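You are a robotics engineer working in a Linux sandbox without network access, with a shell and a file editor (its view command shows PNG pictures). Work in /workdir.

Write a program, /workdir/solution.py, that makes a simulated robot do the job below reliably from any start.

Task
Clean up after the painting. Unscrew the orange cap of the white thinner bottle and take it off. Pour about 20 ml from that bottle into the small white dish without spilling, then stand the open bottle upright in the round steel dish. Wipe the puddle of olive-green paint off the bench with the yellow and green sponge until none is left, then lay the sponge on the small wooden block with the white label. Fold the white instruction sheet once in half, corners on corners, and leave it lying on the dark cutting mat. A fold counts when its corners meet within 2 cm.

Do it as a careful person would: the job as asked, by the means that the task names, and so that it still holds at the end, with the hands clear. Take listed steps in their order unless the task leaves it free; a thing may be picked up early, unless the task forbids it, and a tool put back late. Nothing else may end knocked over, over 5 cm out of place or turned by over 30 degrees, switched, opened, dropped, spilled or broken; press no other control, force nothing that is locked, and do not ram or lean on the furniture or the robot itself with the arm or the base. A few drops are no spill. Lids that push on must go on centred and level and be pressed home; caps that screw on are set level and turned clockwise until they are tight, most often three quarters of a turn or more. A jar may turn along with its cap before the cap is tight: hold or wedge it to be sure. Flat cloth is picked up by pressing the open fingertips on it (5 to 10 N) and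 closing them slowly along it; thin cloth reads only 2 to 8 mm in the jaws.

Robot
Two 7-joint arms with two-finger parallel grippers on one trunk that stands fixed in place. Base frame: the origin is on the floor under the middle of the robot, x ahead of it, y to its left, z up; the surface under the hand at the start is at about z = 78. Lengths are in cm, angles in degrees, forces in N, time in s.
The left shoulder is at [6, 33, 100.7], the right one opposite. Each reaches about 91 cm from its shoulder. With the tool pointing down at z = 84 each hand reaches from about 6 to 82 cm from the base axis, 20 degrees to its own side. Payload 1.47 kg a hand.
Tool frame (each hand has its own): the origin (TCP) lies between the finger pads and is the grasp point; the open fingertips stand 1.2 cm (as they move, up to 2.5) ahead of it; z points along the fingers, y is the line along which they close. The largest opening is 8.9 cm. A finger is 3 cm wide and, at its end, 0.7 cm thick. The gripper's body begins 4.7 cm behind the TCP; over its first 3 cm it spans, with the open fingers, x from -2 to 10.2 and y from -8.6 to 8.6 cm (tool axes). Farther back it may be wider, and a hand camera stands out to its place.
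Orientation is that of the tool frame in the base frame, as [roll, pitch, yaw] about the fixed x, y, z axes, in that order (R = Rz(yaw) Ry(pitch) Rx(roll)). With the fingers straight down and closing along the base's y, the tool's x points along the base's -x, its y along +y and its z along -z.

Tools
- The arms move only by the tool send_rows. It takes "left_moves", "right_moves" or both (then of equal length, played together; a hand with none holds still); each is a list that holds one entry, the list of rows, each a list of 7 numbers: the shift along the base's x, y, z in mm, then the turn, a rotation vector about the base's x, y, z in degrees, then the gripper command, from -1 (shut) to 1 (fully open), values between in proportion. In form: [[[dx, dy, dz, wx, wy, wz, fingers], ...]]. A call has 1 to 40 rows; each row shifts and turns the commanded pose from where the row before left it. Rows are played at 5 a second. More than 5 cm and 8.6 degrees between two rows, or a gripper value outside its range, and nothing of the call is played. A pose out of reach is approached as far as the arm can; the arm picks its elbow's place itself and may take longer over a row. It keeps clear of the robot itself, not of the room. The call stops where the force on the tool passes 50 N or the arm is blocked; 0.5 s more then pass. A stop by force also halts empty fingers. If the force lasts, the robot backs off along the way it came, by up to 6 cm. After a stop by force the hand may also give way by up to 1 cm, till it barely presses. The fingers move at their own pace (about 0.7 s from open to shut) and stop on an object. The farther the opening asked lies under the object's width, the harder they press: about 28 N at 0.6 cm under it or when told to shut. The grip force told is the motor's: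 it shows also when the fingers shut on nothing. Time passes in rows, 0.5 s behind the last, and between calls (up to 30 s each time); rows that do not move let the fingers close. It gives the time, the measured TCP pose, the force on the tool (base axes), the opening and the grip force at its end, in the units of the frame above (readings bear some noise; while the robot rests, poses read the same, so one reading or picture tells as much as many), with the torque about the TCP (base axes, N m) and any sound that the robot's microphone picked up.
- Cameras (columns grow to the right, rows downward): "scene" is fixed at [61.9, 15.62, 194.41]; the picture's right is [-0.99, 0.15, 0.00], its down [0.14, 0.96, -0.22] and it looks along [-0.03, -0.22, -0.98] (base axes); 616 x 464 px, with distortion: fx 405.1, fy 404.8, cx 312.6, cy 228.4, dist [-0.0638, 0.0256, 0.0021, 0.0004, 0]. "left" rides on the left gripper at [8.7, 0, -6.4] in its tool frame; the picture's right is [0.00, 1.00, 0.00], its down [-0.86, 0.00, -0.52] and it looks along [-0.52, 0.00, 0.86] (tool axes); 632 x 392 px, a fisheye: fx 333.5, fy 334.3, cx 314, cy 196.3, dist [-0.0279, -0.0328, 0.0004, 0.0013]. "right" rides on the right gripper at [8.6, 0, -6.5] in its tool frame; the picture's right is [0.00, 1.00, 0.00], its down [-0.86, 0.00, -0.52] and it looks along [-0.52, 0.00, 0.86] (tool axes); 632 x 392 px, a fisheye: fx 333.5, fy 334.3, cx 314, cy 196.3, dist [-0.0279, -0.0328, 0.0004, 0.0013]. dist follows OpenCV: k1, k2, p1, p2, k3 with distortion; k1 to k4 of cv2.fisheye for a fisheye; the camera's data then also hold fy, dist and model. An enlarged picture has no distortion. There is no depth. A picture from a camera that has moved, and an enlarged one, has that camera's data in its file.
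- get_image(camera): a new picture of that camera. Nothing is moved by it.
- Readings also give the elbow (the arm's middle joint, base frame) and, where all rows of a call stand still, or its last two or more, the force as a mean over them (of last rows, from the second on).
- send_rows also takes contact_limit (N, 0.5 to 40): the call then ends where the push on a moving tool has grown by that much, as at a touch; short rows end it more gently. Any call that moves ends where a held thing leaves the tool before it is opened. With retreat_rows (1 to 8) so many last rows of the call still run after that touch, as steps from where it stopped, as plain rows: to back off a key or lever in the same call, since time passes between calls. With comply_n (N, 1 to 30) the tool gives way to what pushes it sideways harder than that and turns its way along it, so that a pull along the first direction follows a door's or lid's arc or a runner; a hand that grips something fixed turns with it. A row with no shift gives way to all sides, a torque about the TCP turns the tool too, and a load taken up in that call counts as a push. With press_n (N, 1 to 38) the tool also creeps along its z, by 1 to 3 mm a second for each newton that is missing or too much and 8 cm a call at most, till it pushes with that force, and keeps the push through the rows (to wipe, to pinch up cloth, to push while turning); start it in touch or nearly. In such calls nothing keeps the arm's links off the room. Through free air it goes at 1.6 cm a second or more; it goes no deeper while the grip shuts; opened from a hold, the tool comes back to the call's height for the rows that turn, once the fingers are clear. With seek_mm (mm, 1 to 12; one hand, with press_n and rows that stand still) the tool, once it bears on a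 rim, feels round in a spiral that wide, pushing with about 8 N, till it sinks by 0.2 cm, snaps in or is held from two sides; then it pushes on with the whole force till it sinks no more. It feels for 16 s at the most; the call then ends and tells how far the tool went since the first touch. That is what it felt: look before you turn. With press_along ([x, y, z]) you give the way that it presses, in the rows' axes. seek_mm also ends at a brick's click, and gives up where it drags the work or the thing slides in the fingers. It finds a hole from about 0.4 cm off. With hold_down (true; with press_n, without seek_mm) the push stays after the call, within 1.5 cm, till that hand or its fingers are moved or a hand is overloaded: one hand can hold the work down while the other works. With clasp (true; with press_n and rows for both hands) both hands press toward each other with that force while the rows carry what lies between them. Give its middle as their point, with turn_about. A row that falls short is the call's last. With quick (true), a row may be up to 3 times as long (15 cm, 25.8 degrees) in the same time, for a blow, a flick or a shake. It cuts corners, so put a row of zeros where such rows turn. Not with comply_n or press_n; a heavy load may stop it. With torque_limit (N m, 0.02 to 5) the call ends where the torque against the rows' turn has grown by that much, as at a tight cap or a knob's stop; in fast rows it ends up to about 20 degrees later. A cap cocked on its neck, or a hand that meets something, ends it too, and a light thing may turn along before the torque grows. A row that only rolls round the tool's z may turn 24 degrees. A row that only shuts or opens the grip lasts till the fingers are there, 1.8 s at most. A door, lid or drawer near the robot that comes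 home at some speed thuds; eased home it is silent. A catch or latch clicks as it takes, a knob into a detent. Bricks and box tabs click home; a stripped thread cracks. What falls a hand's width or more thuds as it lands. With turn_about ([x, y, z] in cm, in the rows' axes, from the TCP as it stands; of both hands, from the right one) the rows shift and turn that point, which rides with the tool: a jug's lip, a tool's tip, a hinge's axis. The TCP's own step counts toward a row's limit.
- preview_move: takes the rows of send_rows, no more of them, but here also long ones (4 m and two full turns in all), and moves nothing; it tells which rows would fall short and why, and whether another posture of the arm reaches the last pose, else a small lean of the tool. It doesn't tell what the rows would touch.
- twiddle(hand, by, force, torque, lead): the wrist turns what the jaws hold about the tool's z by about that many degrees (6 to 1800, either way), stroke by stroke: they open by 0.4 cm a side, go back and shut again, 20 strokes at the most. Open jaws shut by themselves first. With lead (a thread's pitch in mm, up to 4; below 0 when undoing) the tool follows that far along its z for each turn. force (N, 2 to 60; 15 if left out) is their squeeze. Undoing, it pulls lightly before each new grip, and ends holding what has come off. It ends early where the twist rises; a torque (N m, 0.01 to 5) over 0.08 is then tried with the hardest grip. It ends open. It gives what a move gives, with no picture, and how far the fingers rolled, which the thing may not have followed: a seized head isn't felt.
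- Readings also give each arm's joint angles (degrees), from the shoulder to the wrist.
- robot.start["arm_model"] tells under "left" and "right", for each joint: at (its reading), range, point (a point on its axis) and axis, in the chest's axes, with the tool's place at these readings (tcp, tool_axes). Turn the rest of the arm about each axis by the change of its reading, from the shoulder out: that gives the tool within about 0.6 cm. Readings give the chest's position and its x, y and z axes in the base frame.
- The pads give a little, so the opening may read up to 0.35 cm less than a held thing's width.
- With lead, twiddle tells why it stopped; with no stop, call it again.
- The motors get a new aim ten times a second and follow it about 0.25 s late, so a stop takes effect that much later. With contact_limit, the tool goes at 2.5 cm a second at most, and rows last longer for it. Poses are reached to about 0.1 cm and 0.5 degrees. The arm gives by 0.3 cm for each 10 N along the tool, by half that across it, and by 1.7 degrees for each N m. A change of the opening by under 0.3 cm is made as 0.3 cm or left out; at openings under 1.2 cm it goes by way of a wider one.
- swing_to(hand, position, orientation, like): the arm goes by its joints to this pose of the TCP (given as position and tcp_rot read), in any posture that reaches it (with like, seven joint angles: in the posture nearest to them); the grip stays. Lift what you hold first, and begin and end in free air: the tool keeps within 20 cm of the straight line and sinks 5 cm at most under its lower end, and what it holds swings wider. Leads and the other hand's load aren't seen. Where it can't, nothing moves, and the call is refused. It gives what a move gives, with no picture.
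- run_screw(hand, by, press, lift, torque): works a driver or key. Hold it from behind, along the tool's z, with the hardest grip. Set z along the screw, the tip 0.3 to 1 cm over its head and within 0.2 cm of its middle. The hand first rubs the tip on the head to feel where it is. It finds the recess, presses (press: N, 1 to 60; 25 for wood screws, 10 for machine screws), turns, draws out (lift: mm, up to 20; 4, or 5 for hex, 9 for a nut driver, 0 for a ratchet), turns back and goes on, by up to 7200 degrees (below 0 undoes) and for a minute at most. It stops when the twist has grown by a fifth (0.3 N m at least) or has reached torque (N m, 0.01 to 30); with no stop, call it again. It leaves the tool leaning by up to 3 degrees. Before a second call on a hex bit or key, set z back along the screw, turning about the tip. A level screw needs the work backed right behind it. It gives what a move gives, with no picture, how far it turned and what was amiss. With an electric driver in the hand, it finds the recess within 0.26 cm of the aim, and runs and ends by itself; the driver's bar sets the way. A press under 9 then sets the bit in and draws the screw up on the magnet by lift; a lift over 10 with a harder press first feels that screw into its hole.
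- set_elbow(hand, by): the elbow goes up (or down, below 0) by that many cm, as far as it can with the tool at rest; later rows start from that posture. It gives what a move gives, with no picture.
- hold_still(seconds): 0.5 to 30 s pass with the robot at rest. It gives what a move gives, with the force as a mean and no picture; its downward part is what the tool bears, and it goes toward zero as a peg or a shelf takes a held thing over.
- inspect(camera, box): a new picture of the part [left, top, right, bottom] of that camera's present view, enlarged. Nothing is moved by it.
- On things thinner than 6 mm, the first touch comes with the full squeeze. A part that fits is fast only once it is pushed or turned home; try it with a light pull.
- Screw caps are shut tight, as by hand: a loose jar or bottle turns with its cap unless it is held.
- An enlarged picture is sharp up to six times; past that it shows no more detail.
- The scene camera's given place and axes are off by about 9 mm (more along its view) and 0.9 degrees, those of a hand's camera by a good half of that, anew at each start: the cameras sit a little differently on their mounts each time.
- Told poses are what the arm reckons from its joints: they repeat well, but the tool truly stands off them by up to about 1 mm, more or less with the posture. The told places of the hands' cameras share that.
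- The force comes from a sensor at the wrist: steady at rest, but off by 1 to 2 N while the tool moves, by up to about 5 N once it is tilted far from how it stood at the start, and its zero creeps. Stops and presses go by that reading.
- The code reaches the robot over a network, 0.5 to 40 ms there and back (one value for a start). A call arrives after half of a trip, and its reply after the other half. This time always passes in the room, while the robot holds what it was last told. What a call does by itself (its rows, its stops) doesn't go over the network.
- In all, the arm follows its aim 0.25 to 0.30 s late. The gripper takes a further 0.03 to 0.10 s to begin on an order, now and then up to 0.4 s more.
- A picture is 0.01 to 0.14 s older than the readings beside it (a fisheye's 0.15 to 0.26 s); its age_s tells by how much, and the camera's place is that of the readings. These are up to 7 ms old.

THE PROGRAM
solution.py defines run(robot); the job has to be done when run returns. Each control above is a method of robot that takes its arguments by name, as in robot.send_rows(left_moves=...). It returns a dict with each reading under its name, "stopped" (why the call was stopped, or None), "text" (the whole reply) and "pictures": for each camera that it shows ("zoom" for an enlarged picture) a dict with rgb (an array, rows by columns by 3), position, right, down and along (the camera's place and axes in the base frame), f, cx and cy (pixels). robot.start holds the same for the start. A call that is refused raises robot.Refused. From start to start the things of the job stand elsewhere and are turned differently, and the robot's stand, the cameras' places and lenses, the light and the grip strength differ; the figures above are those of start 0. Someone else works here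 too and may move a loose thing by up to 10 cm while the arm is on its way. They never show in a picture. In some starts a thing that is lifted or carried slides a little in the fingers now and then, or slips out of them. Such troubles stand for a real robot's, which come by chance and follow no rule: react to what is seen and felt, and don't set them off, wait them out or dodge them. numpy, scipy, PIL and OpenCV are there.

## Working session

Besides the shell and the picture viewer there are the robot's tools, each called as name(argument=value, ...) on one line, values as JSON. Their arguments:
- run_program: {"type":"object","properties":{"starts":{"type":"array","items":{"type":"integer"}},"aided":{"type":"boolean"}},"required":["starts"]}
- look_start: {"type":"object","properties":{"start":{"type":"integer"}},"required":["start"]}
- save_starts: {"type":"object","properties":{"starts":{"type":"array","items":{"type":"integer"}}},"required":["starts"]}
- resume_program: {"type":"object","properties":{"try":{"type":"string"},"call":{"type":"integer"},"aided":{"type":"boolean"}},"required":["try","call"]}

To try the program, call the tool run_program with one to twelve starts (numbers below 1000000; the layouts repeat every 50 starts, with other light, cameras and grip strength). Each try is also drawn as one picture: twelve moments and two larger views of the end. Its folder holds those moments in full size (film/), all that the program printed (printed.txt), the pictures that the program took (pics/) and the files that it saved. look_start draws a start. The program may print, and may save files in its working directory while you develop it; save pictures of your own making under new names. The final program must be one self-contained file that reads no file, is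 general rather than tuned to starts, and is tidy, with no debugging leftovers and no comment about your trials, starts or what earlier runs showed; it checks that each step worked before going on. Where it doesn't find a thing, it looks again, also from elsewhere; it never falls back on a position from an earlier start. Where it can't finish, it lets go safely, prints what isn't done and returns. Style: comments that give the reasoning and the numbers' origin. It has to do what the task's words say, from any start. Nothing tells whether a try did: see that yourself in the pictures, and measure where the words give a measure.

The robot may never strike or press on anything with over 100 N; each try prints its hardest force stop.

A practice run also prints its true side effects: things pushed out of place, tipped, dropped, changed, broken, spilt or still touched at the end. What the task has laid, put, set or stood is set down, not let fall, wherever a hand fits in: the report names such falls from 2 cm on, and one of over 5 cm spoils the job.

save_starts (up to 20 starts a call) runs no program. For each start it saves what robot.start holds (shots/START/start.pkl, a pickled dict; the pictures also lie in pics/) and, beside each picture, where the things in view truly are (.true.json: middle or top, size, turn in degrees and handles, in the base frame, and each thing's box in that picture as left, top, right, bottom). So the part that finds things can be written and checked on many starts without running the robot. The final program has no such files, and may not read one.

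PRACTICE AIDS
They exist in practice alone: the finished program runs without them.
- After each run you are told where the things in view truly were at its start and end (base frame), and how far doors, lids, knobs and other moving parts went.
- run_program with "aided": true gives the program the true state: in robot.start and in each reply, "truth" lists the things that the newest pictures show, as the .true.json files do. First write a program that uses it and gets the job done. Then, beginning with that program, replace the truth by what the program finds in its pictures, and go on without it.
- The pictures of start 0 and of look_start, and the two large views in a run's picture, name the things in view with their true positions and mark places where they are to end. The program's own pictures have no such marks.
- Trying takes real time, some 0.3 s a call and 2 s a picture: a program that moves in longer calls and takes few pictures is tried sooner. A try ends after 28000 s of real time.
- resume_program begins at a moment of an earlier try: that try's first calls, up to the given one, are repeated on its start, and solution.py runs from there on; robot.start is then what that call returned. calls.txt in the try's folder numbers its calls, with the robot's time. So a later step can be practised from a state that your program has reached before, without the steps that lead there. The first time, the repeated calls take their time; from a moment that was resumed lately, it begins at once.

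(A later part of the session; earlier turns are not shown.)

```bash
cd /workdir && sed -n 1501,1939p solution.py
```

```text
        right, room = self.right, self.room
        self.left.park()
        z = SPONGE_BEARS + BLOCK.top - BENCH
        for _ in range(5):
            if not right.carrying:
                self.take_sponge()
            pose = self.place_of(BLOCK)
            label = at(pose, 0) - 5 * heading(pose[2])
            rot = self.roomiest(right, at(pose, z), [pose[2], pose[2] + 180], OPEN, [BLOCK])
            # The sponge hides what is under it, so the label is first brought under the camera.
            right.rise(88)
            right.travel(np.maximum(at(label - 4 * rot[:, 0], 96), NEAREST), rot, step=2.5, turn=6)
            seen = self.spot(right, BLOCK)
            if apart(seen, pose) > 2 or abs(wrap(seen[2] - pose[2])) > 15:
                continue
            if self.set_down(right, seen, z, 2.2, OPEN):
                room.poses[SPONGE], room.taken[SPONGE] = seen, (*ROOM_TAKEN[SPONGE][:3], 83.0)
                if apart(self.spot(right, SPONGE), seen) < 2.5:
                    return right.park()
        raise Trouble("the sponge can't be laid on the block")


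# ------------------------------------------------------------------- the sheet

LENGTH, WIDTH = 29.7, 21.0  # A4
LEEWAY = 1.2  # cm round the hand; a thing's place is known to 0.3, and the gripper's outline to about as much


def steps_down(image, axis):
    """How far the light falls from the 0.3 cm before each cell (0.05 cm) to the 0.3 cm behind it.
    Paper against the mat gives the full 0.5, a printed line much less."""
    return np.clip(ndimage.correlate1d(image, np.r_[np.ones(6), 0, -np.ones(6)] / 6, axis), -0.1, 0.5)


def light_at(view, pose, along, across, turn):
    """The light on a grid round the far end of a sheet at `pose`, the grid turned by `turn`."""
    grid = np.dstack([*np.meshgrid(along, across, indexing="ij"), np.zeros((len(along), len(across)))])
    return view.sample(view.logs[..., 2], SHEET.placed(pose, grid @ matrix(Z * turn).T + [LENGTH / 2, 0, 78.35]))


def find_end(view, pose):
    """How far ahead the paper's far end lies against the dark mat, up to 4 cm either way from
    where a sheet at `pose` has it, and how it is turned. None if it isn't seen."""
    along, turns = np.arange(-4.5, 4.5, 0.05), np.arange(-9, 9.1, 0.33)
    across = np.arange(-9, 9, 0.1)
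    fronts = np.array([steps_down(light_at(view, pose, along, across, turn), 0).mean(1) for turn in turns])
    fronts = ndimage.gaussian_filter(fronts, 2.5)  # the clipped steps have flat tops
    best, row = np.unravel_index(np.argmax(fronts), fronts.shape)
    return (along[row], turns[best]) if fronts.max() > 0.15 else None


def ending_at(pose, end, aside=0.0):
    """The pose of a sheet whose far end was found like that."""
    turn = pose[2] + end[1]
    return at(pose + LENGTH / 2 * heading(pose[2]) + matrix(Z * turn) @ [end[0] - LENGTH / 2, aside, 0], turn)


def printed(view, pose, end):
    """Whether that end shows the printed side, which has a frame line 0.7 cm inside its edge.
    The line dims the light by 0.15 or more; the blank back varies by under 0.01."""
    band = cv2.blur(light_at(view, pose, end[0] - np.arange(0.4, 1.4, 0.03), np.arange(-8, 8, 0.1), end[1]), (9, 1))
    return np.median(np.median(band, 0) - band.min(0)) > 0.05


def refine_sheet(view, pose):
    """The sheet's pose from its far end and the sides there, as far as they are seen."""
    end = find_end(view, pose)
    if end is None:
        return pose
    across = np.arange(-14, 14, 0.05)
    strip = light_at(view, pose, end[0] - np.arange(0.3, 4, 0.1), across, end[1])
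    lefts = ndimage.gaussian_filter1d(steps_down(strip, 1).mean(0), 2.5)
    rights = ndimage.gaussian_filter1d(steps_down(strip[:, ::-1], 1).mean(0)[::-1], 2.5)
    sides = (lefts[:, None] + rights) / 2 * (np.abs(across[:, None] - across - WIDTH - 0.2) < 0.8)
    left, right = np.unravel_index(np.argmax(sides), sides.shape)
    return ending_at(pose, end, (across[left] + across[right]) / 2 if sides.max() > 0.25 else 0)


def shut_hand(poses):
    """Points on the shut gripper in all those poses."""
    return np.vstack([hand_points(*pose, 0) for pose in poses])


class Fold:
    """Folds the near half of the sheet over onto the far half. A full pinch would crumple it, so
    the left hand only arches it, and the right one goes in under the arch and turns the half over.
    Places on the sheet are: along it from the near edge, left of its middle, up from the bench."""

    def __init__(self, job):
        self.job, self.left, self.right, self.room = job, job.left, job.right, job.room
        self.pose = None

    def offset(self, along, left, up=0.0):
        """A shift in the sheet's axes, in the base's."""
        return matrix(Z * self.pose[2]) @ [along, left, up]

    def place(self, along, left, up=0.0):
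        return at(self.pose, BENCH) + self.offset(along - LENGTH / 2, left, up)

    def leaning(self, toward, lean, camera):
        """The tool leant toward an azimuth of the sheet, its camera that far round from there."""
        return pointing(self.pose[2] + toward + camera, lean, self.pose[2] + toward)

    def tips(self, place, rot, width=0.0):
        """The pose that has the middle of the fingertips at that place."""
        return self.place(*place) - rot[:, 2] * tip_ahead(width), rot

    def find(self):
        """Ends with the left hand close over the sheet, which it has just seen there."""
        left = self.left
        left.opening = OPEN
        for _ in range(4):
            pose = self.job.place_of(SHEET)
            self.pose = np.r_[pose[:2], wrap(pose[2], 180)]
            rot = self.leaning(0, 33, 0)  # the camera then looks straight down
            left.travel(*self.tips((11, 0, 22), rot, OPEN))
            left.move(*self.tips((11, 0, 14), rot, OPEN))
            seen = self.job.spot(left, SHEET)
            if apart(seen, pose) < 1.5 and abs(wrap(seen[2] - pose[2], 180)) < 5:
                self.pose = np.r_[seen[:2], wrap(seen[2], 180)]
                return
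        raise Trouble("the sheet doesn't stay in one place")

    def entry(self, toward, lean, side=0.0):
        """The poses of the shut right hand on its way under the near edge. Its fingers lie one on
        the other at first, 3 cm wide and 1.4 cm thick, and then roll to lie side by side. They go
        in by only 1.5 cm and then rise as the edge does: pushed in further, they would dent it."""
        blade, fork = self.leaning(toward, lean, 90), self.leaning(0, 40, 0)
        lead = 1.5 * np.sin(np.radians(toward))  # coming in aslant, one corner is ahead
        poses = [self.tips((along - abs(lead), side + lead, up), blade)
                 for along, up in ((-1.3, 0.7), (0.8, 0.7), (1.8, 1.3), (2.4, 2.8))]
        roll = turn_of(fork @ blade.T)
        for part in 0.25, 0.5, 0.75, 1:
            place = (2.4 + 0.3 * part - abs(lead) * (1 - part), (side + lead) * (1 - part), 2.8 + 0.9 * part)
            poses.append(self.tips(place, matrix(roll * part) @ blade))
        return poses + [self.tips((4.4, 0, 4.6), fork)]

    def planned(self, back, aside, toward, lean):
        """The poses of that entry, where they will be once the sheet has been drawn back and aside."""
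        return [(pos - self.offset(back, aside), rot) for pos, rot in self.entry(toward, lean)]

    def leeway(self, poses):
        """How near the shut right hand and its forearm come in these poses to what stands in front."""
        return min(self.room.clearance(shut_hand(poses), [SHEET]),
                   self.room.clearance(np.vstack([arm_points(self.right.shoulder, *pose) for pose in poses])) - 7)

    def plan(self, asides):
        """How far to draw the sheet back and aside, and how the right hand comes in, so that it
        stays clear of what stands in front. Best is straight on and as flat as the knuckles let it."""
        def merit(choice):
            back, aside, toward, lean = choice
            room = min(self.leeway(self.planned(*choice)), LEEWAY + 0.1)
            drawn = abs(back - (self.pose[0] > 68)) / 4 + aside / 8  # a far sheet is better drawn into reach
            return 2 * room - abs(toward) / 40 - (46 - lean) / 12 - drawn

        return max(product((-1, 0, 1), asides, range(-40, 41, 10), (46, 42, 38)), key=merit)

    def clear_dish(self, asides):
        """Slides the white dish to the nearest spot that is 2 cm off the way the hand would take without it."""
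        room = self.room
        start = at(room.poses.pop(DISH), BENCH)
        hand = shut_hand(self.planned(*self.plan(asides)))
        room.poses[DISH] = at(start, 0)

        def cost(points):
            blocked = KDTree(hand[hand[:, 2] < DISH.top + 2, :2]).query(points[..., :2])[0] < DISH.radius + 2
            way = np.linspace(start, points, 6)
            for shape in room.poses.keys() - {DISH}:
                # The open fingers take up 6 cm round the dish's middle; higher up, the camera takes 11.
                wanted = DISH.radius + 1 if shape is SHEET else 12 if shape is BOTTLE else 6
                blocked |= room.gaps(shape, way).min(0) < min(wanted, room.gaps(shape, start) - 0.1)
            return np.where(blocked, np.inf, np.linalg.norm(points - start, axis=-1))

        if self.job.dish_stood is None:
            self.job.dish_stood = start
        self.left.park()
        self.job.slide_dish(room.free_spot(6.5, cost, [DISH]))

    def prepare(self, asides):
        """Finds the sheet and plans the way in. A knock would spill the white dish, so that is
        moved first if the hand can't pass it safely."""
        for _ in range(3):
            self.find()
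            choice = self.plan(asides)
            if self.room.clearance(shut_hand(self.planned(*choice)), self.room.poses.keys() - {DISH}) >= LEEWAY:
                return choice
            self.clear_dish(asides)
        raise Trouble("the white dish stays in the way")

    def arch(self, back, aside, opening):
        """The left fingertips press on the sheet, draw it clear of the model parts beside and behind
        it, and close by 1.6 cm. That far from the edge the arch is wide there, and springs back flat."""
        left = self.left
        rot = self.leaning(0, 10, 0)
        left.path([self.tips((11, 0, up), rot, OPEN) for up in (8, 1.5)])
        unloaded = left.reading("moment")
        if not left.touch(3):
            raise Trouble("the left hand doesn't meet the sheet")
        drag = self.offset(-back, -aside)
        left.shift(drag, step=0.5, press_n=3)
        self.pose = self.pose + drag
        self.room.poses[SHEET] = self.pose.copy()
        for _ in range(6):
            # Both fingertips have to bear: the torque tells how far off the middle the force acts.
            left.grip(OPEN, rows=3, press_n=8)
            axis = left.rot[:, 0]
            off = -100 * (left.reading("moment") - unloaded) @ axis / max(left.reading("force")[2], 1)
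            if abs(off) < 1.5:
                break
            left.send([np.r_[0, 0, 0, axis * -0.8 * np.clip(off / 4.8, -1, 1)]], press_n=8)
        left.grip(opening, rows=5, press_n=8)

    def mouth(self, view, toward, lean):
        """Where the near edge stands highest over a finger's width and the hand has room, and how high."""
        sides, ups = np.arange(-4, 4.1, 0.25), np.arange(0.2, 3, 0.05)
        seen = view.sample(white(*view.tints), np.array([[self.place(0.4, side, up) for side in sides] for up in ups]))
        edge = ndimage.minimum_filter1d(seen, 7, 0, origin=-3) > 0.5  # glints on the bench are smaller
        heights = ndimage.median_filter(np.where(edge.any(0), ups[edge.argmax(0)], ups[-1]), 3)
        room = np.minimum(ndimage.minimum_filter1d(heights, 13), 2.2) - 0.05 * np.abs(sides)
        leeways = np.minimum([self.leeway(self.entry(toward, lean, side)) for side in sides], 1.0)
        best = 6 + np.argmax(np.where(leeways >= leeways[sides == 0], room, -np.inf)[6:-6])
        return sides[best], room[best]

    def go_under(self, toward, lean):
        """The shut right fingers go in under the arch, and the left hand lets it down on them.
        Returns the rest of their way in."""
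        left, right = self.left, self.right
        front, blade = self.entry(toward, lean)[0]
        right.opening = 0
        right.travel(front + self.offset(-4, 0, 17), blade)
        right.path([(front + self.offset(-1, 0, 6), blade), (front, blade)], step=2)
        side, height = self.mouth(right.look(), toward, lean)
        if height < 1.5:  # their upper edge is 1.2 cm above the bench
            raise Trouble("the sheet doesn't arch")
        poses = self.entry(toward, lean, side)
        right.path(poses[:3], step=0.5)
        left.grip(OPEN, rows=3, press_n=5)
        return poses[3:]

    def press(self, place, rot, opening):
        """The left hand lets go of the sheet, if it holds it, and holds it down at another place."""
        left = self.left
        left.opening = opening
        left.travel(*self.tips(np.add(place, (0, 6, 8)), rot, opening))
        left.call("set_elbow", hand="left", by=20)  # or the forearm would come down on the standing bottle
        left.move(*self.tips(np.add(place, (0, 0, 2.8)), rot, opening), step=1.5)
        if not left.touch(3.2, limit=4):
            raise Trouble("the left hand doesn't meet the sheet")
        left.shift(-0.4 * Z)  # the arm gives: this brings the force to about 6 N

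    def let_go(self, *away):
        """The left hand leaves the sheet straight up, so as not to drag it, and then goes that far away."""
        left = self.left
        left.path([(left.pos + 2 * Z, left.rot), (left.pos + self.offset(*away), left.rot)], step=2)

    def lift(self, way_in):
        """With the far half held, the right hand goes on in, spreads its fingers, and turns the
        near half over on them."""
        left, right = self.left, self.right
        self.let_go(4, 2, 8)
        left.move(*self.tips((23, 6, 12), self.leaning(-20, 33, 0), OPEN))
        self.pose = refine_sheet(left.look(), self.pose)
        self.press((26.5, 7.3, 0), self.leaning(-68, 57, 0), 4.5)  # flat and from the side, out of the flap's way
        right.path(way_in[:-1], step=0.7)
        right.path(way_in[-1:], step=0.7)
        view = right.look()
        backs = np.array([[[1.5, side, ahead] for side in np.linspace(-0.4, 0.4, 5)] for ahead in (1.2, 1.6, 2.0)])
        covered = view.sample(view.tints[2], right.pos + backs @ right.rot.T).max()
        if covered < -0.7:  # the black fingers themselves are seen
            raise Trouble("the sheet doesn't lie on the right hand")
        fork = self.leaning(0, 40, 0)
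        right.opening = OPEN
        right.move(*self.tips((4.9, 0, 4.8), fork, OPEN))
        right.grip(OPEN)
        # An arc round the middle of the sheet, a little too tight, so that the paper creeps up the fingers.
        arc = (6.5, 0, 5.3), (8.7, 0, 6.1), (11.3, 0, 7.3), (13.5, 0, 7.9)
        right.path([self.tips(place, fork, OPEN) for place in arc], step=1)
        # Back from the parts behind the sheet; beyond x = 67 the hands would also be at full stretch.
        drag = self.offset(-max(self.pose[0] - 67, 1.5), 0)
        shift_both(left, right, drag)
        self.let_go(0, 12, 7)
        self.pose = self.room.poses[SHEET] = refine_sheet(left.look(), self.pose + drag)

    def align(self):
        """Lays the flap's edge on the far edge. White on white can't be measured, so the flap is
        first drawn too far, till its edge shows against the dark mat."""
        right = self.right
        # At this height the fingers' lower edges are 0.6 cm over the mat. The flap springs against
        # them and goes along; any higher it would slip, any lower the whole sheet would go.
        fork, low = self.leaning(0, 40, 0), 1.85
        arc = (16.5, 0, 7.7), (18.7, 0, 6.3), (20, 0, 4.5), (20.5, 0, low)
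        right.path([self.tips(place, fork, OPEN) for place in arc], step=1)
        along = 22.0  # the flap reaches 2 to 7 cm past the fingertips
        for _ in range(9):
            right.move(*self.tips((along, 0, low), fork, OPEN), step=1)
            view = right.look()
            end = find_end(view, self.pose)
            if end is None:
                raise Trouble("the sheet's far end is out of sight")
            ahead, turn = end
            if printed(view, self.pose, end):
                # Still the lower half's end. If that has gone ahead, the whole sheet slides: ease off.
                self.pose = self.room.poses[SHEET] = ending_at(self.pose, end)
                along, low = along - ahead, low + 0.2 * (ahead > 0.7)
            elif ahead - abs(np.radians(turn)) * WIDTH / 2 > 0.5:
                break
            along += 1.25
        else:
            raise Trouble("the flap doesn't come over")
        # A flap that lies askew has swung about the fold. Creasing lets out another 0.5 cm of it.
        right.move(*self.tips((along - ahead - 0.5, -0.17 * turn, low), matrix(-Z * turn) @ fork, OPEN), step=0.5)
        if not right.touch(3):
            raise Trouble("the right hand doesn't meet the flap")

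    def dab(self, thumb, along, side, high=3):
        """The shut right fingers come down from that height and press on one spot."""
        right = self.right
        right.path([self.tips((along + 0.7, side, high), thumb), self.tips((along, side, 0.9), thumb)], step=1.5)
        # The arm gives, which makes about 6 N of this. Each press ends in free air, where the
        # tool stands as commanded; else the next one would be reckoned from too high up.
        right.shift(-Z, step=0.5)
        right.shift(2.8 * Z, step=1.5)

    def crease(self):
        """The left hand pins the flap, and the right one presses the fold flat, spot by spot: a
        stroke along it would drag the paper."""
        right = self.right
        self.press((27.3, 7.5, 0), self.leaning(-60, 40, 90), 0.0)
        right.shift(self.offset(-2, -2, 5), step=1.5)
        thumb = self.leaning(0, 25, 90)
        right.opening = 0
        right.move(*self.tips((17.5, -2, 8), thumb))
        for side in 0, 6, -6:  # 2 cm from the fold, which gathers the loop there
            self.dab(thumb, 17.2, side, 5)
        for side in -9, -6, -3, 0, 3, 6:
            self.dab(thumb, 15.8, side)
        self.let_go(0, 8, 10)
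        right.shift(self.offset(0, -10, 12))

    def outline(self):
        """The far end and the fold, as find_end gives them, seen from above. Both hands are then parked."""
        left = self.left
        self.right.park()
        left.opening = OPEN
        left.travel(*vantage(self.place(22, 0), 34, self.leaning(-10, 31, 0)))
        view = left.look()
        left.park()
        return find_end(view, self.pose), find_end(view, at(self.place(LENGTH, 0), self.pose[2] + 180))

    def flatten_edge(self, ahead):
        """Presses the middle of the flap's edge, which lies that far ahead. Where the right hand
        went under it, it may be kinked, and that would lift a corner."""
        right = self.right
        thumb = self.leaning(10, 42, 90)  # leant this far, the arm reaches the sheet's far end
        right.opening = 0
        right.travel(*self.tips((24, 0, 14), thumb))
        for side in -2.5, 0, 2.5:
            self.dab(thumb, LENGTH + ahead - 0.1, side)
        right.shift(self.offset(-5, -10, 12))

    def corners_meet(self):
        """Judged from the folded sheet's outline: a flap that is short, long or askew leaves it
        longer by half as much. The task allows 2 cm."""
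        far, near = self.outline()
        if far is None or near is None:
            return False
        gap = 2 * abs(far[0] + near[0] + 0.1) + np.radians(abs(far[1] - near[1])) * WIDTH
        return gap < 2

    def back_out(self):
        """Both hands leave the sheet, which lies down flat again as long as it has no crease."""
        left, right = self.left, self.right
        if right.pos[2] < CLEAR:
            along = (right.pos - self.place(0, 0)) @ heading(self.pose[2])
            right.shift(self.offset(-5, 0, 4) if along < 8 else self.offset(0, 0, 10), step=1.5)
        left.shift(2 * Z)
        left.rise(CLEAR)
        right.park()

    def run(self):
        """Each new attempt at turning the half over arches the sheet a little higher."""
        views = self.job.look_around()  # the bench as it is now, with the paint gone
        self.room.map_bench(views)
        self.room.refind(DISH, views)
        for attempt in range(4):
            back, aside, toward, lean = self.prepare([0] if attempt else [2.5, 4])
            try:
                self.arch(back, aside, 7.3 - 0.2 * attempt)
                self.lift(self.go_under(toward, lean))
                self.align()
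                break
            except Trouble:
                self.back_out()
        else:
            raise Trouble("the near half doesn't come over")
        for _ in range(2):  # a fold that stands open is pressed again
            self.crease()
            far, _ = self.outline()
            if far is not None:
                self.flatten_edge(far[0])
            if self.corners_meet():
                return
        raise Trouble("the folded sheet's corners don't meet")


# --------------------------------------------------------------- the whole job

def run(robot):
    job = Job(robot)
    undone = []

    def attempt(what, step, *arguments):
        """Does one step; true if it worked. However it fails, the hands still get cleared afterwards."""
        try:
            step(*arguments)
            return True
        except Exception as trouble:
            undone.append(f"{what} ({trouble})")
            return False

    if not attempt("the whole job", job.survey):
        print("Not done:", undone[0])
        return
    if attempt("opening the bottle, pouring and standing it in the steel dish", job.despite_slips, job.uncap, CAP):
        attempt("laying the cap aside", job.free_left_hand)
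        attempt("pouring 20 ml into the white dish", job.pour)
        attempt("standing the bottle in the steel dish", job.stand_bottle)
    attempt("clearing the hands", job.clear_hands)
    if job.cap_fell:
        attempt("picking up the fallen cap", job.despite_slips, job.put_cap_aside, LOOSE_CAP)
    attempt("wiping up the paint", job.despite_slips, job.wipe, SPONGE)
    attempt("laying the sponge on the block", job.despite_slips, job.lay_sponge, SPONGE)
    attempt("clearing the hands", job.clear_hands)
    attempt("folding the sheet", Fold(job).run)
    attempt("clearing the hands", job.clear_hands)
    if job.dish_stood is not None:
        attempt("putting the white dish back", job.slide_dish, job.dish_stood)
        attempt("clearing the hands", job.clear_hands)
    print("Not done: " + "; ".join(undone) if undone else "The job is done.")
```

```bash
cd /workdir && for d in runs/068_start*; do echo "$d hold_still=$(grep -c hold_still $d/calls.txt) twiddle=$(grep -c twiddle $d/calls.txt) get_image=$(grep -c get_image $d/calls.txt) inspect=$(grep -c inspect $d/calls.txt) swing=$(grep -c swing_to $d/calls.txt) elbow=$(grep -c set_elbow $d/calls.txt)"; done; cat runs/068_start15045/printed.txt | tail -3; cmp solution.py runs/068_start15045/solution.py && echo same
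```

```text
runs/068_start15004 hold_still=0 twiddle=2 get_image=38 inspect=27 swing=6 elbow=2
runs/068_start15005 hold_still=0 twiddle=2 get_image=38 inspect=26 swing=6 elbow=2
runs/068_start15008 hold_still=0 twiddle=2 get_image=37 inspect=29 swing=5 elbow=2
runs/068_start15017 hold_still=0 twiddle=2 get_image=36 inspect=29 swing=6 elbow=2
runs/068_start15023 hold_still=0 twiddle=2 get_image=39 inspect=27 swing=4 elbow=2
runs/068_start15026 hold_still=0 twiddle=2 get_image=37 inspect=26 swing=4 elbow=2
runs/068_start15028 hold_still=0 twiddle=2 get_image=35 inspect=26 swing=6 elbow=2
runs/068_start15033 hold_still=0 twiddle=2 get_image=37 inspect=26 swing=4 elbow=2
runs/068_start15038 hold_still=0 twiddle=2 get_image=39 inspect=30 swing=6 elbow=2
runs/068_start15041 hold_still=0 twiddle=2 get_image=43 inspect=26 swing=5 elbow=2
runs/068_start15045 hold_still=0 twiddle=2 get_image=42 inspect=32 swing=5 elbow=2
runs/068_start15049 hold_still=0 twiddle=2 get_image=37 inspect=29 swing=6 elbow=2
By its level, the white dish holds 21.9 ml.
The job is done.
same
```

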